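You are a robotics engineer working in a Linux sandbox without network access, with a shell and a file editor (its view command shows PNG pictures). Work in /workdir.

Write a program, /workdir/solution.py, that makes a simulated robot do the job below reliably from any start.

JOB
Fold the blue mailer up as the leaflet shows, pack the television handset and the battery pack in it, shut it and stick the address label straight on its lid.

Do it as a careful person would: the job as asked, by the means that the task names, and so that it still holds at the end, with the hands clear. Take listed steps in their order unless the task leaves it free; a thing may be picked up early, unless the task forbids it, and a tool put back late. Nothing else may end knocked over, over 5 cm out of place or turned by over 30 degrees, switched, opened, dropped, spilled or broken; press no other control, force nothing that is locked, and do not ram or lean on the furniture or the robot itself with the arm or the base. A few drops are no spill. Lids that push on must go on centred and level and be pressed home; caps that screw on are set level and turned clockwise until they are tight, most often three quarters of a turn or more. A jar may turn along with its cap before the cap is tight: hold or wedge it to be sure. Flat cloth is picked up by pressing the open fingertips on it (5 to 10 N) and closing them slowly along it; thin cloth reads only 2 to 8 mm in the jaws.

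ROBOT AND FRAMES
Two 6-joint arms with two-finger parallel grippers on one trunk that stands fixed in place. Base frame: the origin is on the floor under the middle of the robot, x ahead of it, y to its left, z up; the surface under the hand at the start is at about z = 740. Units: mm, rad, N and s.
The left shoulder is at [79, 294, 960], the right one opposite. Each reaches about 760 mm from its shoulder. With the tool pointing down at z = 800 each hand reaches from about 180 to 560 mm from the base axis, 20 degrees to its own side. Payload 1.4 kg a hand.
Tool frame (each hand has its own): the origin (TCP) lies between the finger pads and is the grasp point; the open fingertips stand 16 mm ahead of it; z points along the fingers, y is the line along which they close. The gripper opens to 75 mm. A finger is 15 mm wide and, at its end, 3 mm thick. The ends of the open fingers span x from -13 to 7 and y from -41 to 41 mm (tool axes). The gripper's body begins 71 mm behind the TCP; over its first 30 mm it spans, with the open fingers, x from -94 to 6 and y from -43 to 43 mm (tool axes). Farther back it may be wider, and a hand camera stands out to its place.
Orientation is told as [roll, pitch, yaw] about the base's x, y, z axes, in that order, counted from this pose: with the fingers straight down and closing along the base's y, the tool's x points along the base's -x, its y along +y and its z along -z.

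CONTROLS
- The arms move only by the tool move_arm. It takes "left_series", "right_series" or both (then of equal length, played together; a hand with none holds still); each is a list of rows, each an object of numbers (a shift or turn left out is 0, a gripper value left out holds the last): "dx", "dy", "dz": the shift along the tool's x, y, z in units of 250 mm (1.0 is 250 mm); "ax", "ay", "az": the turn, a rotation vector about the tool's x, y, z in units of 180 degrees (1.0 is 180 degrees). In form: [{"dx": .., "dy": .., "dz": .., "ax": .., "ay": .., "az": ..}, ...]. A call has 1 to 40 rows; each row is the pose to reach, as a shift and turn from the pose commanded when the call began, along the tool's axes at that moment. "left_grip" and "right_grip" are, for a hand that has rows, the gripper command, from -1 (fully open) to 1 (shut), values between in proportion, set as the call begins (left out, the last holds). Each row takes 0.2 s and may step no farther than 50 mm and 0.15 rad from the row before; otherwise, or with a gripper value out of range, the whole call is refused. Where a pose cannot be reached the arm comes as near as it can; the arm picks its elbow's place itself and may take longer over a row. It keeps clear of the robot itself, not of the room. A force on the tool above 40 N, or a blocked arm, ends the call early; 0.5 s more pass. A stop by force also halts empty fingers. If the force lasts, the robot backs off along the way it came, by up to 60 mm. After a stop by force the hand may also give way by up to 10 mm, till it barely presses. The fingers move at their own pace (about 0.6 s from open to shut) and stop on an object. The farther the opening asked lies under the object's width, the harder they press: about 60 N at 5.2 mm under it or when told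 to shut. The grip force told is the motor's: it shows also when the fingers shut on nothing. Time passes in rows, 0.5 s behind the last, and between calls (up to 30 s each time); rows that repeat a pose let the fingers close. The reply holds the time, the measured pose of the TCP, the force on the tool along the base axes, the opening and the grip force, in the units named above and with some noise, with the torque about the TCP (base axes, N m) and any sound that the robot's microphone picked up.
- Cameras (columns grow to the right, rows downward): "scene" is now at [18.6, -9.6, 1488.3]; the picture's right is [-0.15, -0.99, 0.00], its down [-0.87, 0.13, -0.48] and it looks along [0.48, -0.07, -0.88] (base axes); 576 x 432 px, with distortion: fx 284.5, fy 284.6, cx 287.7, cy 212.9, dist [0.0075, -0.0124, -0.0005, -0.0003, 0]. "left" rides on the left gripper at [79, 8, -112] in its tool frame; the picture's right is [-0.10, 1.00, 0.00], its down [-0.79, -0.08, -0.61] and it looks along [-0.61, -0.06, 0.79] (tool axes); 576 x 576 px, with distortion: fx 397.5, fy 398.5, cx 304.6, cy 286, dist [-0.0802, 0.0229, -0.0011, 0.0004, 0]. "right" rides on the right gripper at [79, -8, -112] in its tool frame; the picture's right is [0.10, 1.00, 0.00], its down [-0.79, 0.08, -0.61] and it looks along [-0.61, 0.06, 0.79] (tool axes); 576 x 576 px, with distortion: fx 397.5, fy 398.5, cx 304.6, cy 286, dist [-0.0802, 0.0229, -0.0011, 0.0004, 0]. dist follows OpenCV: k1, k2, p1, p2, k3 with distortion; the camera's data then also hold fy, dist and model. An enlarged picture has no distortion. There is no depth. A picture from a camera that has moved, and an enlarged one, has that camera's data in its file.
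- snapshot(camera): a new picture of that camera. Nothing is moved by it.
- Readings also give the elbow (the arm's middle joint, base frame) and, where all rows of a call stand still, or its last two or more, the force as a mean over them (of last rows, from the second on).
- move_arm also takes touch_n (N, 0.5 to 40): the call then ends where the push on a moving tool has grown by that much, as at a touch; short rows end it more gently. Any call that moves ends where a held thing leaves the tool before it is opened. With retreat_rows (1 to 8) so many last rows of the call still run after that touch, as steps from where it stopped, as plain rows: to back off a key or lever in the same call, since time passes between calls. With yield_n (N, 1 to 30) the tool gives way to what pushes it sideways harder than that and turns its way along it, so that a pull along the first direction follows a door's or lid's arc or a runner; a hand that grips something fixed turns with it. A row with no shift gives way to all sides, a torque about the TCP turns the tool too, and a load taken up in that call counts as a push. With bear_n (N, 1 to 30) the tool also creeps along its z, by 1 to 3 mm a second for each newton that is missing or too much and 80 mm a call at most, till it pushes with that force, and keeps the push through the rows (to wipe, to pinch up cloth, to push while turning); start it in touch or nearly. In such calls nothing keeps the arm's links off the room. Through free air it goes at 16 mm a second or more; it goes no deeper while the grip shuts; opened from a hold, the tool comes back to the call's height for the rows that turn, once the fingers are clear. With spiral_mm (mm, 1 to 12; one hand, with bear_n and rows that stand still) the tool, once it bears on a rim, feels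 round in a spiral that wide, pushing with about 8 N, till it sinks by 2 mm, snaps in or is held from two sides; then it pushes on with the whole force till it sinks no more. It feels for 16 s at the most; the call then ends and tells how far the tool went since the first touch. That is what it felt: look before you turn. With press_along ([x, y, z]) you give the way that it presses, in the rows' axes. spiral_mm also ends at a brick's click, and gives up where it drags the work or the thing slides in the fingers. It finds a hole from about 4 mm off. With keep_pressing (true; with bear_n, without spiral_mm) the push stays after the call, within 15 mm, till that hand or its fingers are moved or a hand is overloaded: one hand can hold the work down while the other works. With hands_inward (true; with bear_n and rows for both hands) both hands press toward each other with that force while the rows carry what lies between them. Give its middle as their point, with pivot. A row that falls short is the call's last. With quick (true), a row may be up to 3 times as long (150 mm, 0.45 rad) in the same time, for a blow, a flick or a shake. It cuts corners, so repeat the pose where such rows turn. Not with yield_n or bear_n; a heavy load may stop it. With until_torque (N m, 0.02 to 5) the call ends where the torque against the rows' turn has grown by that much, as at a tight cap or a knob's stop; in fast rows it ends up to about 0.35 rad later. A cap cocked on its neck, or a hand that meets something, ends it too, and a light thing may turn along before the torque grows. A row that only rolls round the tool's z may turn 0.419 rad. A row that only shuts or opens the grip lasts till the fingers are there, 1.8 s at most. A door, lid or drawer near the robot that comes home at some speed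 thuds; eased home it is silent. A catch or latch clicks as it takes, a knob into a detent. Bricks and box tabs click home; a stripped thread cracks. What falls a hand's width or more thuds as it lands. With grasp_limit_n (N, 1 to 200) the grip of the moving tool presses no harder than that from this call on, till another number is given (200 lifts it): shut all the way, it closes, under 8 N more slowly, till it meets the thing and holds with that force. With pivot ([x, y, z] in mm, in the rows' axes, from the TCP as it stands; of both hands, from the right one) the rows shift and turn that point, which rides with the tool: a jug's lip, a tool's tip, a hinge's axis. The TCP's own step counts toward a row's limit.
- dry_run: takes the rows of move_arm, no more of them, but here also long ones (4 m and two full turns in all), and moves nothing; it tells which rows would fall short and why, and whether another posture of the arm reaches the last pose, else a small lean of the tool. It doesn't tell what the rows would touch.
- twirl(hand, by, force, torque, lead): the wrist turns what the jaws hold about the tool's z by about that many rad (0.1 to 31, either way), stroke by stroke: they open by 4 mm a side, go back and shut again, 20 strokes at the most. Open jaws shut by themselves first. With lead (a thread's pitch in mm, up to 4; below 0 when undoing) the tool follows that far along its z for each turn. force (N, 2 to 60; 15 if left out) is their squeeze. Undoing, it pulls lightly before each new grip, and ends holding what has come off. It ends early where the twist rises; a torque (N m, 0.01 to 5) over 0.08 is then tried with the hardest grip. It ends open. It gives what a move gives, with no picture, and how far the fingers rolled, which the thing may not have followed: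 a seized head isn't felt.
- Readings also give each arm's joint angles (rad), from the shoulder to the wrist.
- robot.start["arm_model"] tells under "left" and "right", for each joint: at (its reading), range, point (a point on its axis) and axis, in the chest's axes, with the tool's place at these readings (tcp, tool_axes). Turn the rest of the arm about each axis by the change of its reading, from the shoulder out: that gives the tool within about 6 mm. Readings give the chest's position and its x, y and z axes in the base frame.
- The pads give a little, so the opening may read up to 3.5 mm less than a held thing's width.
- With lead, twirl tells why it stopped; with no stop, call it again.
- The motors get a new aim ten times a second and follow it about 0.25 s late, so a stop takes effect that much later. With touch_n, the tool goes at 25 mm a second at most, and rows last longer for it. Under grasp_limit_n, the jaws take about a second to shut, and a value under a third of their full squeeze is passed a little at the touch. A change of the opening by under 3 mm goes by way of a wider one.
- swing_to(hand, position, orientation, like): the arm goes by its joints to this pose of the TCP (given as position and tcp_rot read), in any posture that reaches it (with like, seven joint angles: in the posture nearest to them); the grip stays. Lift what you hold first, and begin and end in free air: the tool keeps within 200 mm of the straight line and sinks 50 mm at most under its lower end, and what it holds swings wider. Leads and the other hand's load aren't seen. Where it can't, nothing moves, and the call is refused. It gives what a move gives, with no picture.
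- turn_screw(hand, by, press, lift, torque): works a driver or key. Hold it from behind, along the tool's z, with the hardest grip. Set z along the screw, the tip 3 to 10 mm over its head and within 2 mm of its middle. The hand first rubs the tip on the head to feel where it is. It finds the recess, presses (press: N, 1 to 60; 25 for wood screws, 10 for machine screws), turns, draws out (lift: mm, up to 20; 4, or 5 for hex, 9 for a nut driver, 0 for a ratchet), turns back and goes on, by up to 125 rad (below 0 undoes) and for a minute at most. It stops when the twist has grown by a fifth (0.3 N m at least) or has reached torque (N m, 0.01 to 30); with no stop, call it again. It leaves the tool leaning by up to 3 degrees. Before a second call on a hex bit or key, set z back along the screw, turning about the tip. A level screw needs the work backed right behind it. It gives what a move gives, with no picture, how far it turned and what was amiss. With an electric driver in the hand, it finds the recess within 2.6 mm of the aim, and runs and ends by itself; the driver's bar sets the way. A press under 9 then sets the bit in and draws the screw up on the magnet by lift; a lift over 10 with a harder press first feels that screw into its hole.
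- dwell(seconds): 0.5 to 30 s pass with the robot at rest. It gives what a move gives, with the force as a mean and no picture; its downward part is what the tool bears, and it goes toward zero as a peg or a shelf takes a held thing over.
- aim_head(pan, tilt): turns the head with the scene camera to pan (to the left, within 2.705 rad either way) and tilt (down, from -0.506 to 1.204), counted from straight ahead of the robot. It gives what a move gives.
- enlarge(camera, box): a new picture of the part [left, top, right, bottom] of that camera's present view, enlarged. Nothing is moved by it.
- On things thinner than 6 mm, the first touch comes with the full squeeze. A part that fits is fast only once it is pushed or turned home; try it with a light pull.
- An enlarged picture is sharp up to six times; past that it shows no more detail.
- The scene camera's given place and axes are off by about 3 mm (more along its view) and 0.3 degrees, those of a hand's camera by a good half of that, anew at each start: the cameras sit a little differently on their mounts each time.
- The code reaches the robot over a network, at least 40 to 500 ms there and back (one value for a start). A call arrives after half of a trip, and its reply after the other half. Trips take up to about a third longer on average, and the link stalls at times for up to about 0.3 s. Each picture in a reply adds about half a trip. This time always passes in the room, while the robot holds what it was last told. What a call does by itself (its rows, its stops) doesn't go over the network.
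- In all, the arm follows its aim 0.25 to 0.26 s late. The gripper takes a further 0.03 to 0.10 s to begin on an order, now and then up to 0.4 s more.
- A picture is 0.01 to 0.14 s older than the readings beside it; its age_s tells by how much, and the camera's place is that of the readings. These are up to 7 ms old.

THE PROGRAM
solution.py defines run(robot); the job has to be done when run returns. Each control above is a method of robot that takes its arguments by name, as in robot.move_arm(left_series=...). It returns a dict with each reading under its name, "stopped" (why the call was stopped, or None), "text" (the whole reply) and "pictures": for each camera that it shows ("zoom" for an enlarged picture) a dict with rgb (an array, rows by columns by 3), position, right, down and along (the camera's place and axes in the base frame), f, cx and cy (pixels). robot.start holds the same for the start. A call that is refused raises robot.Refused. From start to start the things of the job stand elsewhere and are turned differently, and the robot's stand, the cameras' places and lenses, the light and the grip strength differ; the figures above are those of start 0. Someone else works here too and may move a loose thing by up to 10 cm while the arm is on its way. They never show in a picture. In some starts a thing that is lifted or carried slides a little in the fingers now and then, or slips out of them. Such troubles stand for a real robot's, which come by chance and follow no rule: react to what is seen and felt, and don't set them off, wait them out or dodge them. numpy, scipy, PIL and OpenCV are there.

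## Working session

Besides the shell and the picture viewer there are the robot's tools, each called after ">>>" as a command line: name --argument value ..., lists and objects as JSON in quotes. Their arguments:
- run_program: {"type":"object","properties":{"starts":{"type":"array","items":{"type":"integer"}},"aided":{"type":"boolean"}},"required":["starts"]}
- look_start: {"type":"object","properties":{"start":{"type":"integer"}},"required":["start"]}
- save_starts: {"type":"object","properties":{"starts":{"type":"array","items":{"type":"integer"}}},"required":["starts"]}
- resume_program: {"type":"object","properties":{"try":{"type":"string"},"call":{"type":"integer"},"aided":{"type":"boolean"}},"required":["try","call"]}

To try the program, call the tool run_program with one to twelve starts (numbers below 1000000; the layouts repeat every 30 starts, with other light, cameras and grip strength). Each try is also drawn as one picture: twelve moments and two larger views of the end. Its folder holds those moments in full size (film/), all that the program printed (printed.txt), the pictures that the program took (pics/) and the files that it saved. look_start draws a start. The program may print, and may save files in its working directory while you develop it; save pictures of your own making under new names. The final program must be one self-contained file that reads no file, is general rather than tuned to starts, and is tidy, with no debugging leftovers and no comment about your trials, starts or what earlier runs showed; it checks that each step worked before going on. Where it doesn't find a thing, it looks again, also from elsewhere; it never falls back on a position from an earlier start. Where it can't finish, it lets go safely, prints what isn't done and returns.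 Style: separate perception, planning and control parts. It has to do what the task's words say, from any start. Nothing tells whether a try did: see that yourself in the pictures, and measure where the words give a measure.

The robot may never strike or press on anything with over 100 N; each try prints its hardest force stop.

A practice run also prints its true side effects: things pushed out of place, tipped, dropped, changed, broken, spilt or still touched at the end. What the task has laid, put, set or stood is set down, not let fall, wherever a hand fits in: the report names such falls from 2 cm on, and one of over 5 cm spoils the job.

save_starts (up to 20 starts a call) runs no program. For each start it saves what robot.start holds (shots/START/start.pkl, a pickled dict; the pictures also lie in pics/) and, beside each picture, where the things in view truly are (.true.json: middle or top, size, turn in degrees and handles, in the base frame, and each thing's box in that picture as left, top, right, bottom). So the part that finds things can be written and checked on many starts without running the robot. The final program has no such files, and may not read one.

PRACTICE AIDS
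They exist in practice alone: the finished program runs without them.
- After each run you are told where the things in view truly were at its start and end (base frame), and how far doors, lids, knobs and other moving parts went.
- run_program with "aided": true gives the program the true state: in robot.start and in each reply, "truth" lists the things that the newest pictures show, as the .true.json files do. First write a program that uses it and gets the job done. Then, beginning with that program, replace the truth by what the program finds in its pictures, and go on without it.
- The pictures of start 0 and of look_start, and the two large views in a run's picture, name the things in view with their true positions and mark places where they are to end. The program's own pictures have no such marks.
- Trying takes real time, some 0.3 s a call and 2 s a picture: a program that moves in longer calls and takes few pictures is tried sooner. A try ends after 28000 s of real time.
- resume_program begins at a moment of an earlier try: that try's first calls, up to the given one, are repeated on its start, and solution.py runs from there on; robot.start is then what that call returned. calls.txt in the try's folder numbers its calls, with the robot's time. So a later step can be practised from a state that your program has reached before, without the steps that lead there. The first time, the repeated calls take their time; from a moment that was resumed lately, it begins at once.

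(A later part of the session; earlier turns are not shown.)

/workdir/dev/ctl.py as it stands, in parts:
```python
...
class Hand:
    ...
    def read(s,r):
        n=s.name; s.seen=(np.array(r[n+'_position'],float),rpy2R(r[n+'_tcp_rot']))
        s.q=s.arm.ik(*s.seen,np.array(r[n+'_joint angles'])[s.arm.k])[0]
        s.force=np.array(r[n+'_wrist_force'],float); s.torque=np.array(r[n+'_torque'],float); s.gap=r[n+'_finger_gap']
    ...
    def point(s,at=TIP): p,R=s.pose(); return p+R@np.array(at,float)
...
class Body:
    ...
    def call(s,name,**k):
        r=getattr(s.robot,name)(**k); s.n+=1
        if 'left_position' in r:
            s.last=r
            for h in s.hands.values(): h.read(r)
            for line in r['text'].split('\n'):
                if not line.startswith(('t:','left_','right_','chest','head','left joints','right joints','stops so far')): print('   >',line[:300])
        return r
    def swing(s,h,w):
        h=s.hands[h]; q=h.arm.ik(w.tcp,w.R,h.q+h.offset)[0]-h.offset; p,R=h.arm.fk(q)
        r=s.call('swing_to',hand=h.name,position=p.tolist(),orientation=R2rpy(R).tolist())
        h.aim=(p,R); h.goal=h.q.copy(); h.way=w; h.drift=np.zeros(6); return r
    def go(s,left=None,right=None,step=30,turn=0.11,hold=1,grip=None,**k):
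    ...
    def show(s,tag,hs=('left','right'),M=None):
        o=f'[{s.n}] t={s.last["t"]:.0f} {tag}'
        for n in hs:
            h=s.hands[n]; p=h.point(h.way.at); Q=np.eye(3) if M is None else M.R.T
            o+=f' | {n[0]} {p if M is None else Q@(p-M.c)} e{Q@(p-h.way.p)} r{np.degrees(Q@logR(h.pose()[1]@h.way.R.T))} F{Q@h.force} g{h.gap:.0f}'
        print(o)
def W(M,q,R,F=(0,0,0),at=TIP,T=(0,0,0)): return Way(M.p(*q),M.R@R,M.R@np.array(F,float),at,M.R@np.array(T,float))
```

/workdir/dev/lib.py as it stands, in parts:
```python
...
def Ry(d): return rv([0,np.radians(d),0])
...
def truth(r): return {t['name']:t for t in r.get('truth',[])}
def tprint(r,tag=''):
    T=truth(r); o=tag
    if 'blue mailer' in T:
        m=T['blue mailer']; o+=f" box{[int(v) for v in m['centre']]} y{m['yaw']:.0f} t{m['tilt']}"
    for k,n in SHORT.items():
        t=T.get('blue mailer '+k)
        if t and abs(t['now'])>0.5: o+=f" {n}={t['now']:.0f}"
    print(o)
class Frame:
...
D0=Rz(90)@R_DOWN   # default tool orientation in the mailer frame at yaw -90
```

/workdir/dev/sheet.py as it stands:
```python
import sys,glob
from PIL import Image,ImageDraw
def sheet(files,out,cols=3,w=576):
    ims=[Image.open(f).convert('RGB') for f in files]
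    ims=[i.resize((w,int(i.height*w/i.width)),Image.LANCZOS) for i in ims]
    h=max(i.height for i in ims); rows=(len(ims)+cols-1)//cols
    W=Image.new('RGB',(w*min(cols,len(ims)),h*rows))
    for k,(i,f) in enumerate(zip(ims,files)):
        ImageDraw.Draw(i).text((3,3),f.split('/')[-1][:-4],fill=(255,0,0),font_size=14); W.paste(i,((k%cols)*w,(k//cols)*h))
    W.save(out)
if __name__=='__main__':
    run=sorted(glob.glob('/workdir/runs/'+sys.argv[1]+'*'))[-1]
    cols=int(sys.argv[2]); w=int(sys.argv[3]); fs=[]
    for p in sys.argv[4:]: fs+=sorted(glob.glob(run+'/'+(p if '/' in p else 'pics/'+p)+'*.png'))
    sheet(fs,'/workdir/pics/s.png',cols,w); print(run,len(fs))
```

>>> run_program --starts '[7]' --aided true

```text
start 7: the program ran to its end; ended at 14 s after 10 calls; force stops 0; side effects: order front is still touched; picture: runs/012_start7/film.png
truly, at the start (base frame, mm): blue mailer middle [387.0, -64.0, 741.0], turned -100.0 degrees; television handset middle [358.0, 300.0, 749.0], turned 136.0 degrees; blue mailer inside top [391.0, -65.0, 743.0], turned -100.0 degrees; battery pack middle [279.0, 124.0, 748.0], turned 176.0 degrees; address label middle [358.0, -464.0, 815.0], turned -115.0 degrees; blue mailer right front ear middle [285.0, -167.0, 741.0], turned to -0.0 degrees (shut 90.0, open 0.0); blue mailer right outer wall middle [365.0, -191.0, 741.0], turned to -0.0 degrees (shut 90.0, open 0.0); blue mailer front wall middle [304.0, -50.0, 741.0], turned to 0.0 degrees (shut 90.0, open 0.0); blue mailer right wall top middle [359.0, -225.0, 741.0], turned to 0.0 degrees (shut 90.0, open 0.0); blue mailer right inner wall middle [353.0, -257.0, 741.0], turned to 0.0 degrees (shut 90.0, open 0.0); blue mailer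 right back ear middle [448.0, -196.0, 741.0], turned to 0.0 degrees (shut 90.0, open 0.0); blue mailer left front ear middle [326.0, 67.0, 741.0], turned to -0.0 degrees (shut 90.0, open 0.0); blue mailer back wall middle [470.0, -79.0, 741.0], turned to -0.0 degrees (shut 90.0, open 0.0); blue mailer left outer wall middle [409.0, 63.0, 741.0], turned to -0.0 degrees (shut 90.0, open 0.0); blue mailer left wall top middle [415.0, 96.0, 741.0], turned to 0.0 degrees (shut 90.0, open 0.0); blue mailer left inner wall middle [421.0, 129.0, 741.0], turned to 0.0 degrees (shut 90.0, open 0.0)
truly, at the end (base frame, mm): blue mailer middle [387.0, -64.0, 741.0], turned -100.0 degrees; television handset middle [358.0, 300.0, 749.0], turned 136.0 degrees; blue mailer inside top [391.0, -65.0, 743.0], turned -100.0 degrees; battery pack middle [279.0, 124.0, 748.0], turned 176.0 degrees; address label middle [358.0, -464.0, 815.0], turned -115.0 degrees; blue mailer front wall middle [304.0, -50.0, 741.0], turned to 0.0 degrees (shut 90.0, open 0.0); blue mailer right front ear middle [285.0, -167.0, 744.0], turned to 6.0 degrees (shut 90.0, open 0.0); blue mailer right wall top middle [359.0, -225.0, 742.0], turned to -0.0 degrees (shut 90.0, open 0.0); blue mailer right inner wall middle [353.0, -257.0, 742.0], turned to -0.0 degrees (shut 90.0, open 0.0); blue mailer right outer wall middle [365.0, -191.0, 742.0], turned to 0.0 degrees (shut 90.0, open 0.0); blue mailer left front ear middle [326.0, 67.0, 741.0], turned to 0.0 degrees (shut 90.0, open 0.0); blue mailer left outer wall middle [409.0, 63.0, 742.0], turned to 0.0 degrees (shut 90.0, open 0.0); blue mailer left wall top middle [415.0, 96.0, 742.0], turned to -0.0 degrees (shut 90.0, open 0.0); blue mailer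 back wall middle [470.0, -79.0, 742.0], turned to -0.0 degrees (shut 90.0, open 0.0); blue mailer right back ear middle [448.0, -195.0, 742.0], turned to -0.0 degrees (shut 90.0, open 0.0); blue mailer left back ear middle [489.0, 38.0, 742.0], turned to 0.0 degrees (shut 90.0, open 0.0)
truly, parts that move: blue mailer right front ear turns from 90 (shut) to 0 (open) degrees: -0 at the start, -0 to 6 on the way, 6 at the end; blue mailer right outer wall turns from 90 (shut) to 0 (open) degrees: -0 at the start, -0 to -0 on the way, 0 at the end; blue mailer front wall turns from 90 (shut) to 0 (open) degrees: 0 at the start, 0 to 0 on the way, 0 at the end; blue mailer right wall top turns from 90 (shut) to 0 (open) degrees: 0 at the start, 0 to 0 on the way, -0 at the end; blue mailer right inner wall turns from 90 (shut) to 0 (open) degrees: 0 at the start, 0 to 0 on the way, -0 at the end; blue mailer right back ear turns from 90 (shut) to 0 (open) degrees: 0 at the start, 0 to 0 on the way, -0 at the end; blue mailer left front ear turns from 90 (shut) to 0 (open) degrees: -0 at the start, -0 to -0 on the way, 0 at the end; blue mailer back wall turns from 90 (shut) to 0 (open) degrees: -0 at the start, -0 to -0 on the way, -0 at the end
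[4] t=6 press | l [-16.3 -78.4  -4. ] e[-6.3 -3.4 -5. ] r[-0.2  1.3  0.1] F[-1.1  0.5 20. ] g0 | r [160.8 -80.2 119.9] e[ 0.8 -2.2 -0.1] r[-0.2  0.   0.3] F[-1.8  2.4  0.3] g0
[6] t=9 push | l [-16.4 -78.4  -4. ] e[-6.4 -3.4 -5. ] r[-0.2  1.2  0.1] F[-0.8 -0.1 21.5] g0 | r [143.7 -78.3  -0.1] e[-3.8 -0.3 -0.1] r[ 0.   0.4 -0. ] F[ 6.2 -2.3  2.2] g0
45 F[ 1.   0.3 -2. ][105.8 -65.6  36.8] box[387, -64, 741] y-100 t0 eRF=6
rel F[-1.   1.7 -1.4][166.3 -81.3  27.4] box[387, -64, 741] y-100 t0 eRF=6
```

```bash
cd /workdir; python3 dev/sheet.py 012 6 280 '0[0-9][0-9]*right'
```

```text
/workdir/runs/012_start7 3
```

View /workdir/pics/s.png

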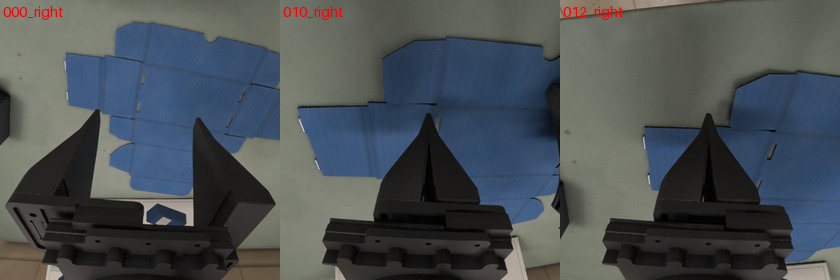

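```bash
cd /workdir; ls; ls dev runs; cat dev/lib.py dev/kin.py dev/ctl.py
```

```text
dev
pics
runs
shots
solution.py
start0
dev:
a1.py
a2.py
a3.py
a4.py
blank.py
cal.pkl
ctl.py
e1.py
e2.py
e3.py
e4.py
e5.py
e6.py
e7.py
kin.py
lib.py
sheet.py
util.py

runs:
002_start0
003_start0
004_start7
005_start7
006_start2
007_start2
008_start2
008_start7
009_start7
010_start7
011_start7
012_start7
import numpy as np, cv2, os, sys, time, json, pickle
from scipy.spatial.transform import Rotation as Rot
np.set_printoptions(precision=1,suppress=True,linewidth=200)
R_DOWN=np.diag([-1.,1.,-1.])
def rpy2R(rpy): return Rot.from_euler('xyz',rpy).as_matrix()@R_DOWN
def R2rpy(R): return Rot.from_matrix(R@R_DOWN.T).as_euler('xyz')
def rv(v): return Rot.from_rotvec(v).as_matrix()
def Rx(d): return rv([np.radians(d),0,0])
def Ry(d): return rv([0,np.radians(d),0])
def Rz(d): return rv([0,0,np.radians(d)])
def logR(R): return Rot.from_matrix(R).as_rotvec()
class Bot:
    def __init__(s,robot):
        s.r=robot; s.last=robot.start; s.cmd={h:s.meas(h) for h in('left','right')}; s.n=0
    def meas(s,h): return np.array(s.last[h+'_position'],float),rpy2R(s.last[h+'_tcp_rot'])
    def call(s,name,**k):
        t=time.time(); r=getattr(s.r,name)(**k); s.n+=1; s.dt=time.time()-t
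        if 'left_position' in r: s.last=r
        return r
    def swing(s,h,p,R):
        r=s.call('swing_to',hand=h,position=[float(v) for v in p],orientation=[float(v) for v in R2rpy(R)])
        s.cmd[h]=(np.array(p,float),R); return r
    def go(s,left=None,right=None,step=40,astep=0.13,hold=0,lg=None,rg=None,**k):
        way={h:w for h,w in(('left',left),('right',right)) if w is not None}
        way={h:([w] if isinstance(w,tuple) else w) for h,w in way.items()}
        for h,g in(('left',lg),('right',rg)):
            if g is not None and h not in way: way[h]=[s.cmd[h]]
        m=max(len(w) for w in way.values())
        way={h:[s.cmd[h]]+w+[w[-1]]*(m-len(w)) for h,w in way.items()}
        rows={h:[] for h in way}
        for i in range(m):
            n=1
            for w in way.values():
                n=max(n,int(np.ceil(np.linalg.norm(np.array(w[i+1][0])-w[i][0])/step)),int(np.ceil(np.linalg.norm(logR(w[i][1].T@w[i+1][1]))/astep)))
            for h,w in way.items():
                a=logR(w[i][1].T@w[i+1][1])
                for j in range(1,n+1): rows[h].append((np.array(w[i][0])+(np.array(w[i+1][0])-w[i][0])*j/n,w[i][1]@rv(a*j/n)))
        for h in rows: rows[h]+=[rows[h][-1]]*hold
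        N=len(next(iter(rows.values())))
        for a in range(0,N,40):
            kw=dict(k)
            for h in rows:
                p0,R0=s.cmd[h]; ser=[]
                for p,R in rows[h][a:a+40]:
                    d=R0.T@(p-p0)/250; w=logR(R0.T@R)/np.pi
                    ser.append(dict(zip(('dx','dy','dz','ax','ay','az'),map(float,np.r_[d,w]))))
                kw[h+'_series']=ser
            if lg is not None: kw['left_grip']=lg
            if rg is not None: kw['right_grip']=rg
            r=s.call('move_arm',**kw)
            for h in rows: s.cmd[h]=rows[h][a:a+40][-1]
            if r['stopped']:
                print('STOPPED',r['stopped']); break
        return r
    def show(s,tag,hs=('left','right')):
        o=f'[{s.n}] t={s.last["t"]} {tag}'
        for h in hs:
            p,R=s.meas(h); c,Rc=s.cmd[h]
            o+=f' | {h[0]} {p} e{p-c} r{np.degrees(logR(R@Rc.T))} F{np.array(s.last[h+"_wrist_force"])} g{s.last[h+"_finger_gap"]}'
        print(o)
def project(c,P):
    P=np.asarray(P,float)-c['position']
    z=P@c['along']; x=P@c['right']/z; y=P@c['down']/z
    if 'dist' in c:
        k1,k2,p1,p2,k3=c['dist']; r2=x*x+y*y; g=1+k1*r2+k2*r2*r2+k3*r2**3
        x,y=x*g+2*p1*x*y+p2*(r2+2*x*x),y*g+p1*(r2+2*y*y)+2*p2*x*y
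    return np.stack([c['f']*x+c['cx'],c.get('fy',c['f'])*y+c['cy']],-1)
def zoom_at(b,cam,P,half,name='scene'):
    q=project(cam,P); H,W=cam['rgb'].shape[:2]; hh=half*H/W
    x=float(np.clip(q[0],half,W-half)); y=float(np.clip(q[1],hh,H-hh))
    return b.call('enlarge',camera=name,box=[x-half,y-hh,x+half,y+hh])
SHORT={'front wall':'F','back wall':'B','lid':'lid','tuck flap':'flap','left outer wall':'Lo','left wall top':'Lt','left inner wall':'Li','right outer wall':'Ro','right wall top':'Rt','right inner wall':'Ri','left front ear':'eLF','left back ear':'eLB','right front ear':'eRF','right back ear':'eRB','left lid wing':'wL','right lid wing':'wR'}
def truth(r): return {t['name']:t for t in r.get('truth',[])}
def tprint(r,tag=''):
    T=truth(r); o=tag
    if 'blue mailer' in T:
        m=T['blue mailer']; o+=f" box{[int(v) for v in m['centre']]} y{m['yaw']:.0f} t{m['tilt']}"
    for k,n in SHORT.items():
        t=T.get('blue mailer '+k)
        if t and abs(t['now'])>0.5: o+=f" {n}={t['now']:.0f}"
    print(o)
class Frame:
    def __init__(s,c,yaw): s.c=np.array([c[0],c[1],740.]); s.R=Rz(yaw); s.yaw=yaw
    def p(s,u,v,w): return s.c+s.R@np.array([u,v,w],float)
    def tip(s,q,R,off=(0,0,16)):
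        "pose whose fingertip is at q (mailer frame); R: tool axes in the mailer frame"
        Rw=s.R@R; return (s.p(*q)-Rw@np.array(off,float),Rw)
D0=Rz(90)@R_DOWN   # default tool orientation in the mailer frame at yaw -90
class Arm:
    "product-of-exponentials model from robot.start['arm_model']"
    def __init__(s,model,chest=(0,0,960.)):
        k=[0,1,3,4,5,6]; s.k=k
        s.q0=np.array(model['at'])[k]; s.lim=np.array(model['range'])[k]
        s.pt=np.array(model['point'])[k]+chest; s.ax=np.array(model['axis'])[k]; s.ax/=np.linalg.norm(s.ax,axis=1)[:,None]
        s.p0=np.array(model['tcp'])+chest; U,_,V=np.linalg.svd(np.array(model['tool_axes']).T); s.R0=U@V
    def chain(s,q):
        R=np.eye(3); t=np.zeros(3); P=[];A=[]
        for pt,ax,d in zip(s.pt,s.ax,q-s.q0):
            P.append(R@pt+t); A.append(R@ax)
            K=np.array([[0,-ax[2],ax[1]],[ax[2],0,-ax[0]],[-ax[1],ax[0],0]]); Q=np.eye(3)+np.sin(d)*K+(1-np.cos(d))*K@K
            t=t+R@(pt-Q@pt); R=R@Q
        return R@s.p0+t,R@s.R0,np.array(P),np.array(A)
    def fk(s,q): return s.chain(q)[:2]
    def jac(s,q,off=(0,0,0)):
        p,R,P,A=s.chain(q); return np.vstack([np.cross(A,p+R@np.array(off,float)-P).T,A.T])
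    def ik(s,p,R,q=None):
        q=np.array(s.q0 if q is None else q,float); W=np.array([1,1,1,200,200,200.])
        for _ in range(60):
            p1,R1,P,A=s.chain(q); e=np.r_[p-p1,logR(R@R1.T)]*W
            if np.abs(e).max()<0.02: break
            J=np.vstack([np.cross(A,p1-P).T,A.T])*W[:,None]
            d=np.linalg.solve(J.T@J+25*np.eye(6),J.T@e); q=np.clip(q+d*min(1,0.5/np.abs(d).max()),s.lim[:,0],s.lim[:,1])
        return q,np.abs(e).max()
STIFFNESS=np.array([80,80,80,10,10,10.])*1000
FRICTION=np.array([350,1050,950,70,70,70.])
TIP=np.array([1.,0,16])
class Way:
    "a pose of the point `at` of the tool, with the force it is to exert there"
    def __init__(s,p,R,F=(0,0,0),at=TIP,T=(0,0,0)): s.p=np.array(p,float); s.R=R; s.F=np.array(F,float); s.at=np.array(at,float); s.T=np.array(T,float)
    @property
    def tcp(s): return s.p-s.R@s.at
    def but(s,dp=(0,0,0),F=None,R=None): return Way(s.p+dp,s.R if R is None else R,s.F if F is None else F,s.at,s.T if F is None else (0,0,0))
    def toward(s,o,t):
        p=s.tcp+s.R@o.at
        return Way(p+(o.p-p)*t,s.R@rv(logR(s.R.T@o.R)*t),s.F+(o.F-s.F)*t,o.at,s.T+(o.T-s.T)*t)
class Unreachable(Exception): pass
class Hand:
    def __init__(s,name,start):
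        s.name=name; s.arm=Arm(start['arm_model'][name]); s.offset=np.zeros(6); s.drift=np.zeros(6)
        s.read(start); s.resync()
    def read(s,r):
        n=s.name; s.seen=(np.array(r[n+'_position'],float),rpy2R(r[n+'_tcp_rot']))
        s.q=s.arm.ik(*s.seen,np.array(r[n+'_joint angles'])[s.arm.k])[0]
        s.force=np.array(r[n+'_wrist_force'],float); s.torque=np.array(r[n+'_torque'],float); s.gap=r[n+'_finger_gap']
    def pose(s): return s.arm.fk(s.q+s.offset)
    def point(s,at=TIP): p,R=s.pose(); return p+R@np.array(at,float)
    def resync(s):
        s.aim=s.seen; s.goal=s.q.copy(); p,R=s.pose(); s.way=Way(p+R@TIP,R)
    def rows(s,ways):
        q=s.goal; drift=s.drift; out=[]
        for w in ways:
            q1,err=s.arm.ik(w.tcp,w.R,q+s.offset); q1=q1-s.offset
            drift=np.clip(drift+(q1-q)/0.004,-1,1); q=q1
            qc=q+(s.arm.jac(q+s.offset,w.at).T@np.r_[w.F,w.T]+FRICTION*drift)/STIFFNESS
            over=np.maximum(s.arm.lim[:,0]+0.02-qc,qc-s.arm.lim[:,1]+0.02)
            if err>1 or over.max()>0: print('LIMIT',s.name,w.p,round(err,1),np.degrees(qc))
            qc=np.clip(qc,s.arm.lim[:,0]+0.02,s.arm.lim[:,1]-0.02)
            out.append((s.arm.fk(qc),q,drift,w))
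        return out
def apart(a,b): return np.linalg.norm(a[0]-b[0]),np.linalg.norm(logR(a[1].T@b[1]))
class Body:
    def __init__(s,robot,start=None):
        s.robot=robot; s.last=start or robot.start; s.left=Hand('left',s.last); s.right=Hand('right',s.last); s.hands={'left':s.left,'right':s.right}; s.n=0; s.t0=time.time()
    def call(s,name,**k):
        r=getattr(s.robot,name)(**k); s.n+=1
        if 'left_position' in r:
            s.last=r
            for h in s.hands.values(): h.read(r)
            for line in r['text'].split('\n'):
                if not line.startswith(('t:','left_','right_','chest','head','left joints','right joints','stops so far')): print('   >',line[:300])
        return r
    def swing(s,h,w):
        h=s.hands[h]; q=h.arm.ik(w.tcp,w.R,h.q+h.offset)[0]-h.offset; p,R=h.arm.fk(q)
        r=s.call('swing_to',hand=h.name,position=p.tolist(),orientation=R2rpy(R).tolist())
        h.aim=(p,R); h.goal=h.q.copy(); h.way=w; h.drift=np.zeros(6); return r
    def go(s,left=None,right=None,step=30,turn=0.11,hold=1,grip=None,**k):
        grip=grip or {}
        legs={n:([w] if isinstance(w,Way) else list(w)) for n,w in(('left',left),('right',right)) if w is not None}
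        for n in grip: legs.setdefault(n,[s.hands[n].way])
        m=max(map(len,legs.values()))
        legs={n:[s.hands[n].way]+w+[w[-1]]*(m-len(w)) for n,w in legs.items()}
        ways={n:[] for n in legs}
        for i in range(m):
            c=1
            for w in legs.values():
                a,b=w[i],w[i+1]; d,t=apart((a.tcp,a.R),(b.tcp,b.R))
                c=max(c,d/step,t/turn,np.linalg.norm(a.F-b.F)/5)
            c=int(np.ceil(c))
            for n,w in legs.items(): ways[n]+=[w[i].toward(w[i+1],j/c) for j in range(1,c+1)]
        plan={n:s.hands[n].rows(w) for n,w in ways.items()}
        rows={n:[] for n in plan}; prev={n:s.hands[n].aim for n in plan}
        for i in range(len(next(iter(plan.values())))):
            c=int(np.ceil(max(max(d/48,t/0.145,1) for d,t in(apart(prev[n],plan[n][i][0]) for n in plan))))
            for n in plan:
                (p0,R0),(p1,R1)=prev[n],plan[n][i][0]; a=logR(R0.T@R1)
                rows[n]+=[((p0+(p1-p0)*j/c,R0@rv(a*j/c)),)+plan[n][i][1:] for j in range(1,c+1)]; prev[n]=(p1,R1)
        for n in rows: rows[n]+=rows[n][-1:]*hold
        for a in range(0,len(next(iter(rows.values()))),40):
            kw=dict(k,**{n+'_grip':float(g) for n,g in grip.items()})
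            for n in rows:
                p0,R0=s.hands[n].aim
                kw[n+'_series']=[dict(zip(('dx','dy','dz','ax','ay','az'),np.r_[R0.T@(p-p0)/250,logR(R0.T@R)/np.pi].tolist())) for (p,R),*_ in rows[n][a:a+40]]
            r=s.call('move_arm',**kw); lost=False
            for n in rows:
                h=s.hands[n]; h.aim,h.goal,h.drift,h.way=rows[n][a:a+40][-1]
                if r['stopped']: h.resync(); lost=True
            if lost: break
        return r
    def show(s,tag,hs=('left','right'),M=None):
        o=f'[{s.n}] t={s.last["t"]:.0f} {tag}'
        for n in hs:
            h=s.hands[n]; p=h.point(h.way.at); Q=np.eye(3) if M is None else M.R.T
            o+=f' | {n[0]} {p if M is None else Q@(p-M.c)} e{Q@(p-h.way.p)} r{np.degrees(Q@logR(h.pose()[1]@h.way.R.T))} F{Q@h.force} g{h.gap:.0f}'
        print(o)
def W(M,q,R,F=(0,0,0),at=TIP,T=(0,0,0)): return Way(M.p(*q),M.R@R,M.R@np.array(F,float),at,M.R@np.array(T,float))
```

```bash
cd /workdir; cat dev/blank.py dev/util.py dev/a2.py dev/a3.py dev/e7.py dev/sheet.py
```

```text
def _half():
    notch=[(10.3*np.sin(a),-114.5+10.3*np.cos(a)) for a in np.radians([0,30,60,90])]
    ear=[(95,112.3),(119.5,110.5),(144.2,97),(144.2,59.5),(141.5,56.8),(95,56.8)]
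    side=[(98.3,55),(159.3,55),(159.3,52),(224.5,48.3),(224.5,39),(227.3,36.5),(227.3,19.5),(224.5,17)]
    wing=[(87,117.3),(97,119.5),(107,124.5),(117,133),(126,143.5),(133,153.5),(138.5,163),(138.5,194),(87,211.5)]
    flap=[(87,220),(82,220)]+[(62+20*np.cos(a),253.3+20*np.sin(a)) for a in np.radians([0,22.5,45,67.5,90])]
    m=lambda L:[(u,-v) for u,v in L]
    return notch+[(95,-114.5)]+m(ear)+m(side)+side[::-1]+ear[::-1]+[(95,115.2),(87,115.2)]+wing+flap
HALF=_half(); OUTLINE=np.array(HALF+[(-u,v) for u,v in HALF[::-1]][:-1])
def edge_samples(poly,step=6,minlen=9):
    P=[];N=[]
    for a,b in zip(poly,np.roll(poly,-1,0)):
        L=np.linalg.norm(b-a)
        if L<minlen: continue
        n=max(1,int(L/step)); t=(b-a)/L
        for k in range(n):
            p=a+(b-a)*(k+.5)/n; nn=np.array([t[1],-t[0]])
            if cv2.pointPolygonTest(poly.astype(np.float32),tuple(map(float,p+5*nn)),False)<0: P.append(p);N.append(nn)
    return np.array(P),np.array(N)
def blueness(rgb):
    f=cv2.GaussianBlur(rgb.astype(np.float32),(0,0),0.8); return (f[...,2]-f[...,0])/(f.sum(2)+20)
def moved(c,x,about):
    Q=rv(x[3:]); d=dict(c); d['position']=about+x[:3]+Q@(c['position']-about)
    for k in('right','down','along'): d[k]=Q@c[k]
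    return d
import json,numpy as np,cv2
from PIL import Image
def loadpic(p):
    c=json.load(open(p.replace('.png','.json')))
    c={k:(np.array(v) if isinstance(v,list) else v) for k,v in c.items()}
    c['rgb']=np.array(Image.open(p).convert('RGB')); return c
def project(c,P):
    P=np.asarray(P,float)-c['position']
    z=P@c['along']; x=P@c['right']/z; y=P@c['down']/z
    if 'dist' in c:
        k1,k2,p1,p2,k3=c['dist']; r2=x*x+y*y; g=1+k1*r2+k2*r2*r2+k3*r2**3
        x,y=x*g+2*p1*x*y+p2*(r2+2*x*x),y*g+p1*(r2+2*y*y)+2*p2*x*y
    return np.stack([c['f']*x+c['cx'],c.get('fy',c['f'])*y+c['cy']],-1)
def rectify(c,org,yaw,xr,yr,s,z):
    a=np.radians(yaw); u=np.arange(xr[0],xr[1],1/s); v=np.arange(yr[1],yr[0],-1/s)
    U,V=np.meshgrid(u,v)
    P=np.stack([org[0]+U*np.cos(a)-V*np.sin(a),org[1]+U*np.sin(a)+V*np.cos(a),U*0+z],-1)
    q=project(c,P).astype(np.float32)
    return cv2.remap(c['rgb'],q[...,0],q[...,1],cv2.INTER_CUBIC)
for f in('lib','kin','blank'): exec(open(f'/workdir/dev/{f}.py').read())
from scipy.optimize import least_squares
from PIL import Image
P2,N2=edge_samples(OUTLINE)
def fit(c,M,tcp):
    B=blueness(c['rgb']); g=c['rgb'].astype(np.float32).sum(2)
    P=np.array([M.p(u,v,2.2) for u,v in P2]); Pn=np.array([M.p(u,v,2.2) for u,v in P2+N2])
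    x=np.zeros(6); H,W=B.shape
    for rad in(45,30,16,8,4,3):
        cc=moved(c,x,tcp); q=project(cc,P); n=project(cc,Pn)-q; n/=np.linalg.norm(n,axis=1)[:,None]
        d=(P-cc['position']); ok=(d@cc['along']>0.65*np.linalg.norm(d,axis=1))&(q>4).all(1)&(q<W-5).all(1)&(q[:,1]<390)
        t=np.arange(-rad-4,rad+4.1,0.5); S=(q[:,None]+t[None,:,None]*n[:,None]).astype(np.float32)
        v=cv2.remap(B,S[...,0],S[...,1],cv2.INTER_LINEAR,borderMode=cv2.BORDER_REPLICATE); br=cv2.remap(g,S[...,0],S[...,1],cv2.INTER_LINEAR)
        sc=(v[:,6:-10]-v[:,10:-6])*(v[:,:-16]>0.15)*(br[:,16:]>190)*(v[:,16:]<0.1); k=sc.argmax(1); i=np.arange(len(k))
        ok&=sc[i,k]>0.05; tq=q+t[8:-8][k][:,None]*n
        if ok.sum()<15: return None
        f=lambda x:np.r_[((project(moved(c,x,tcp),P[ok])-tq[ok])*n[ok]).sum(1),x[:3]/20,x[3:]/0.15]
        r=least_squares(f,x,loss='soft_l1' if rad>10 else 'cauchy',f_scale=max(0.7,rad/8),x_scale=[1,1,1,.005,.005,.005]); x=r.x
    res=f(x)[:-6]; cov=np.linalg.inv(r.jac.T@r.jac)
    return x,ok.sum(),np.median(abs(res)),np.sqrt(np.diag(cov))
out={}
for s in(2,7):
    D=pickle.load(open(f'/workdir/runs/008_start{s}/log.pkl','rb')); st=pickle.load(open(f'/workdir/shots/{s}/start.pkl','rb'))
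    M=Frame(D['m']['centre'],D['m']['yaw']); ims=[]
    for i,L in enumerate(D['log']):
        h=L['h']; A=Arm(D['model'][h]); c=L['r']['pictures'][h]; c0=st['pictures'][h]
        C=lambda c:np.array([c['right'],c['down'],c['along']]).T
        R0=rpy2R(st[h+'_tcp_rot']); R=C(c)@C(c0).T@R0; U,_,V=np.linalg.svd(R); R=U@V
        p=c['position']-R@R0.T@(c0['position']-st[h+'_position']); q,_=A.ik(p,R,A.ik(*L['cmd'])[0])
        o=fit(c,M,p)
        if o is None: print(i,'none'); continue
        x=o[0]; out[s,i]=dict(h=h,q=q,p=p,R=R,x=x,sd=o[3],tag=L['tag'],cmd=L['cmd'],model=D['model'][h],med=o[2])
        if s==7 or i<17: print(s,i,h[0],L['tag'],'q',np.degrees(q).round().astype(int),'e',(p-L['cmd'][0]).round().astype(int),'| dp',x[:3],'dr',np.degrees(x[3:]),o[1],round(o[2],2),o[3][:3].max().round(1))
        im=c['rgb'].copy(); cc=moved(c,x,p)
        for u in project(cc,np.array([M.p(u,v,2.2) for u,v in P2])):
            if abs(u).max()<2000: cv2.circle(im,tuple(u.round().astype(int)),2,(255,255,0),-1)
        ims.append(cv2.resize(im,(288,288),interpolation=cv2.INTER_AREA))
Image.fromarray(np.vstack([np.hstack(ims[k:k+5]) for k in(0,28)])).save('/workdir/pics/s.png')
pickle.dump(out,open('/workdir/dev/cal.pkl','wb'))
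for f in('lib','kin','blank'): exec(open(f'/workdir/dev/{f}.py').read())
from scipy.optimize import least_squares
np.set_printoptions(precision=2,suppress=True,linewidth=200)
out=pickle.load(open('/workdir/dev/cal.pkl','rb'))
def grav(A,q):
    p,R,P,ax=A.chain(q); W=p+R@[-44,0,-110]
    pts=[(1.5,(P[1]+P[2])/2,1),(1.0,(P[2]+P[3])/2,2),(.45,P[4],3),(.4,P[5],4),(.7,W,5)]
    return np.array([sum(m*9.81*np.cross(c-P[j],[0,0,-1])@ax[j] for m,c,k in pts if k>=j) for j in range(6)])/1000
for s in(2,7):
  for h in('right','left'):
    S=[v for k,v in out.items() if k[0]==s and v['h']==h and v['tag']=='free' and v['sd'][:3].max()<3 and abs(v['x'][:3]).max()<20]
    A=Arm(S[0]['model']); G=np.array([grav(A,v['q']) for v in S]); 
    DQ=np.array([np.linalg.solve(A.jac(v['q']),v['x']) for v in S])
    print(s,h,len(S),'dq mean',np.degrees(DQ.mean(0)),'sd',np.degrees(DQ.std(0)),'G',G.mean(0),G.std(0))
    for name in('off','off+cam','off+cam+sag','all'):
        def f(x,raw=False):
            r=[]
            for v,g in zip(S,G):
                dq=x[:6].copy()
                if 'sag' in name or name=='all': dq+=g*np.r_[[x[12]]*3,[x[13]]*3]
                p,R=A.fk(v['q']+dq)
                if name!='off': p=p+R@x[6:9]; R=R@rv(x[9:12])
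                if name=='all': p=p+x[14:17]; R=rv(x[17:20])@R; p=p+np.cross(x[17:20],p-A.pt[0])
                e=np.r_[p-v['p']-v['x'][:3],logR(R@(rv(v['x'][3:])@v['R']).T)]
                r.append(e if raw else e/np.hypot(v['sd'],[1,1,1,.004,.004,.004]))
            if raw: return np.array(r)
            return np.r_[np.ravel(r),x[:6]/.1,x[6:9]/2,x[9:12]/.005,x[12:14]/.05,x[14:17]/2,x[17:20]/.01]
        x=least_squares(f,np.zeros(20),loss='soft_l1').x; e=f(x,True)
        print(f'   {name:12s} rms',np.sqrt((e[:,:3]**2).mean(0)),np.degrees(np.sqrt((e[:,3:]**2).mean(0))),'off',np.degrees(x[:6]),'cam',x[6:9],'sag',np.degrees(x[12:14]))
def run(robot):
    b=Body(robot); m=truth(robot.start)['blue mailer']; M=Frame(m['centre'],m['yaw'])
    b.right.offset=np.radians([-0.39,0.54,-0.61,1.64,0.94,5.43]); b.left.offset=np.radians([1.61,-0.31,1.52,-4.2,2.5,0.26])
    def look(tag):
        r=b.call('snapshot',camera='right'); tprint(r,tag+' F'+str(M.R.T@b.right.force)+str(M.R.T@(b.right.point()-M.c))); return truth(r).get('blue mailer right front ear',{'now':50})['now']
    RL=Ry(-25)@D0; RR=D0
    b.swing('right',W(M,(160,-78,120),RR)); b.swing('left',W(M,(-20,-75,100),RL))
    b.go(left=W(M,(-10,-75,15),RL),grip={'left':1,'right':1})
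    H=lambda F:W(M,(-10,-75,1),RL,F)
    b.go(left=[H((0,0,0)),H((0,0,-18))],step=8); b.show('press',M=M)
    P=lambda u,w,F=(0,0,0):W(M,(u,-78,w),RR,F)
    def A(a,r,N=0,T=0):
        c,s=np.cos(np.radians(a)),np.sin(np.radians(a)); return P(95+3+r*c,r*s,(-N*c-T*s,0,-N*s+T*c))
    b.go(right=[P(156,30),P(156,5),P(156,0,(0,0,-2))],step=20)
    b.go(right=[P(147.5,0,(0,0,-2)),P(147.5,0,(-6,0,-2))],step=6); b.show('push',M=M)
    b.go(right=[A(a,49,6,min(1,a/8)) for a in range(5,46,5)],step=10); look('45')
    b.go(right=[A(45,49),A(20,75)],step=20)
    if look('rel')<8: return
    b.call('dwell',seconds=8); look('rel 8s')
    for top in(90,130,165):
        b.go(right=[A(5,75),A(5,50)]+[A(a,38,0,1.5) for a in range(20,top+1,10)],step=15); look(f'{top}')
        b.go(right=[A(a,38) for a in range(top,19,-10)],step=15); look('rel')
    b.call('dwell',seconds=8); look('rel 8s')
    print(time.time()-b.t0)
import sys,glob
from PIL import Image,ImageDraw
def sheet(files,out,cols=3,w=576):
    ims=[Image.open(f).convert('RGB') for f in files]
    ims=[i.resize((w,int(i.height*w/i.width)),Image.LANCZOS) for i in ims]
    h=max(i.height for i in ims); rows=(len(ims)+cols-1)//cols
    W=Image.new('RGB',(w*min(cols,len(ims)),h*rows))
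    for k,(i,f) in enumerate(zip(ims,files)):
        ImageDraw.Draw(i).text((3,3),f.split('/')[-1][:-4],fill=(255,0,0),font_size=14); W.paste(i,((k%cols)*w,(k//cols)*h))
    W.save(out)
if __name__=='__main__':
    run=sorted(glob.glob('/workdir/runs/'+sys.argv[1]+'*'))[-1]
    cols=int(sys.argv[2]); w=int(sys.argv[3]); fs=[]
    for p in sys.argv[4:]: fs+=sorted(glob.glob(run+'/'+(p if '/' in p else 'pics/'+p)+'*.png'))
    sheet(fs,'/workdir/pics/s.png',cols,w); print(run,len(fs))
```

```bash
cd /workdir; ls start0 start0/pics; python3 - <<'E'
import json
for t in json.load(open('/workdir/shots/7/pics/000_scene.true.json')) if isinstance(json.load(open('/workdir/shots/7/pics/000_scene.true.json')),list) else [json.load(open('/workdir/shots/7/pics/000_scene.true.json'))]:
    print(t)
E
ls pics | head -50; nproc
```

```text
start0:
pics

start0/pics:
000_left.json
000_left.png
000_right.json
000_right.png
000_scene.json
000_scene.png
{'time_s': 0.0, 'things': [{'name': 'blue mailer', 'centre': [387.0, -64.0, 741.0], 'size': [196.0, 108.0, 3.0], 'yaw': -100.0, 'tilt': 0, 'foot_top_z': [740.0, 743.0], 'box': [249, 188, 319, 222]}, {'name': 'television handset', 'centre': [358.0, 300.0, 749.0], 'size': [136.0, 42.0, 18.0], 'yaw': 136.0, 'tilt': 0, 'foot_top_z': [740.0, 758.0], 'box': [131, 211, 178, 257]}, {'name': 'blue mailer inside', 'top': [391.0, -65.0, 743.0], 'size': [152.0, 81.0], 'yaw': -100.0}, {'name': 'battery pack', 'centre': [279.0, 124.0, 748.0], 'size': [60.0, 45.0, 16.0], 'yaw': 176.0, 'tilt': 0, 'foot_top_z': [740.0, 756.0], 'box': [213, 237, 231, 262]}, {'name': 'address label', 'centre': [358.0, -464.0, 815.0], 'size': [62.0, 85.0, 0.0], 'yaw': -115.0, 'tilt': 0, 'foot_top_z': [814.0, 816.0], 'box': [417, 163, 441, 193]}, {'name': 'blue mailer right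 front ear', 'centre': [285.0, -167.0, 741.0], 'handles': [[285.0, -185.0, 741.0]], 'moves': 'turns', 'axis': [-0.98, 0.17, 0.0], 'pivot': [287.0, -143.0, 741.0], 'now': -0.0, 'shut_open': [90.0, 0.0], 'box': [318, 221, 337, 240]}, {'name': 'blue mailer right outer wall', 'centre': [365.0, -191.0, 741.0], 'moves': 'turns', 'axis': [-0.98, 0.17, 0.0], 'pivot': [370.0, -161.0, 741.0], 'now': -0.0, 'shut_open': [90.0, 0.0], 'box': [317, 187, 341, 221]}, {'name': 'blue mailer front wall', 'centre': [304.0, -50.0, 741.0], 'moves': 'turns', 'axis': [0.17, 0.98, 0.0], 'pivot': [334.0, -55.0, 741.0], 'now': 0.0, 'shut_open': [90.0, 0.0], 'box': [249, 220, 319, 242]}, {'name': 'blue mailer right wall top', 'centre': [359.0, -225.0, 741.0], 'moves': 'turns', 'axis': [-0.98, 0.17, 0.0], 'pivot': [359.0, -221.0, 741.0], 'now': 0.0, 'shut_open': [90.0, 0.0], 'box': [339, 200, 343, 220]}, {'name': 'blue mailer right inner wall', 'centre': [353.0, -257.0, 741.0], 'handles': [[349.0, -279.0, 741.0]], 'moves': 'turns', 'axis': [-0.98, 0.17, 0.0], 'pivot': [358.0, -228.0, 741.0], 'now': 0.0, 'shut_open': [90.0, 0.0], 'box': [341, 189, 364, 220]}, {'name': 'blue mailer right back ear', 'centre': [448.0, -196.0, 741.0], 'handles': [[441.0, -213.0, 741.0]], 'moves': 'turns', 'axis': [-0.98, 0.17, 0.0], 'pivot': [454.0, -172.0, 741.0], 'now': 0.0, 'shut_open': [90.0, 0.0], 'box': [315, 171, 332, 187]}, {'name': 'blue mailer left front ear', 'centre': [326.0, 67.0, 741.0], 'handles': [[333.0, 84.0, 741.0]], 'moves': 'turns', 'axis': [0.98, -0.17, 0.0], 'pivot': [319.0, 44.0, 741.0], 'now': -0.0, 'shut_open': [90.0, 0.0], 'box': [232, 222, 250, 241]}, {'name': 'blue mailer back wall', 'centre': [470.0, -79.0, 741.0], 'moves': 'turns', 'axis': [-0.17, -0.98, 0.0], 'pivot': [440.0, -74.0, 741.0],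 'now': -0.0, 'shut_open': [90.0, 0.0], 'box': [259, 170, 316, 188]}, {'name': 'blue mailer left outer wall', 'centre': [409.0, 63.0, 741.0], 'moves': 'turns', 'axis': [0.98, -0.17, 0.0], 'pivot': [404.0, 33.0, 741.0], 'now': -0.0, 'shut_open': [90.0, 0.0], 'box': [228, 188, 250, 222]}, {'name': 'blue mailer left wall top', 'centre': [415.0, 96.0, 741.0], 'moves': 'turns', 'axis': [0.98, -0.17, 0.0], 'pivot': [415.0, 93.0, 741.0], 'now': 0.0, 'shut_open': [90.0, 0.0], 'box': [225, 190, 230, 220]}, {'name': 'blue mailer left inner wall', 'centre': [421.0, 129.0, 741.0], 'handles': [[425.0, 151.0, 741.0]], 'moves': 'turns', 'axis': [0.98, -0.17, 0.0], 'pivot': [416.0, 99.0, 741.0], 'now': 0.0, 'shut_open': [90.0, 0.0], 'box': [204, 190, 228, 220]}]}
rect.png
s.png
sheet0.png
sheet1.png
2
```

View /workdir/start0/pics/000_scene.png

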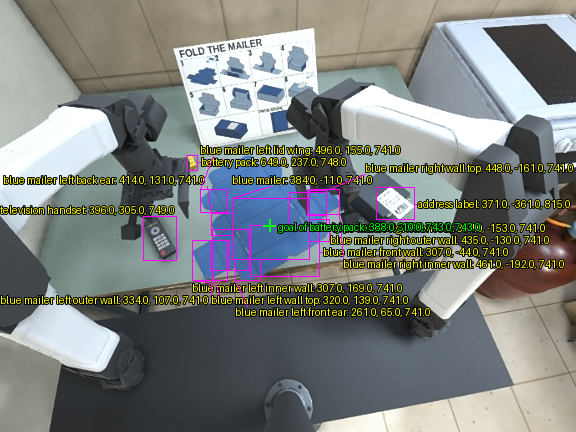

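```bash
cd /workdir; cat > dev/e8.py <<'E'
def run(robot):
    b=Body(robot); m=truth(robot.start)['blue mailer']; M=Frame(m['centre'],m['yaw'])
    b.right.offset=np.radians([-0.39,0.54,-0.61,1.64,0.94,5.43]); b.left.offset=np.radians([1.61,-0.31,1.52,-4.2,2.5,0.26])
    def look(tag,cam='right'):
        r=b.call('snapshot',camera=cam); tprint(r,tag+' F'+str(M.R.T@b.right.force)+str(M.R.T@(b.right.point()-M.c))); return truth(r)
    RL=Ry(25).T@D0
    b.swing('right',W(M,(250,0,120),D0)); b.swing('left',W(M,(-20,0,100),RL))
    b.go(left=W(M,(-10,0,15),RL),grip={'left':1,'right':1})
    H=lambda F:W(M,(-10,0,1),RL,F)
    b.go(left=[H((0,0,0)),H((0,0,-18))],step=8); b.show('press',M=M)
    P=lambda u,w,F=(0,0,0),t=0:W(M,(u,0,w),Ry(t)@D0,F)
    b.go(right=[P(236,30),P(236,5),P(236,0,(0,0,-2))],step=20)
    b.go(right=[P(227.5,0,(0,0,-2)),P(227.5,0,(-5,0,-2))],step=6); b.show('push',M=M)
    b.go(right=[P(227.5,5,(-5,0,0)),P(226,15,(-5,0,1),5),P(223,25,(-5,0,1),15),P(218,35,(-5,0,1),25),P(212,45,(-4,0,1),35)],step=8); look('lift')
    b.go(right=[P(195,45,t=45),P(170,35,t=45)],step=12); look('under')
    def A(a,r,T=0,t=45):
        c,s=np.cos(np.radians(a)),np.sin(np.radians(a)); return P(98+r*c+3*s,r*s-3*c,(-T*s,0,T*c),t)
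    for top in(45,70,90,110):
        b.go(right=[A(a,50,2) for a in range(30,top+1,10)]+[A(top,50,2)],step=15); look(f'{top}')
        b.go(right=[A(a,50) for a in range(top,9,-15)]+[A(10,50)],step=15); look('rel')
    b.call('dwell',seconds=8); look('rel 8s')
    print(time.time()-b.t0)
E
cat dev/lib.py dev/kin.py dev/ctl.py dev/e8.py > solution.py; python3 - <<'E'
exec(open('/workdir/dev/lib.py').read())
print(Ry(30)@D0)
E
```

```text
[[-0.  -0.9 -0.5]
 [-1.   0.   0. ]
 [ 0.   0.5 -0.9]]
```

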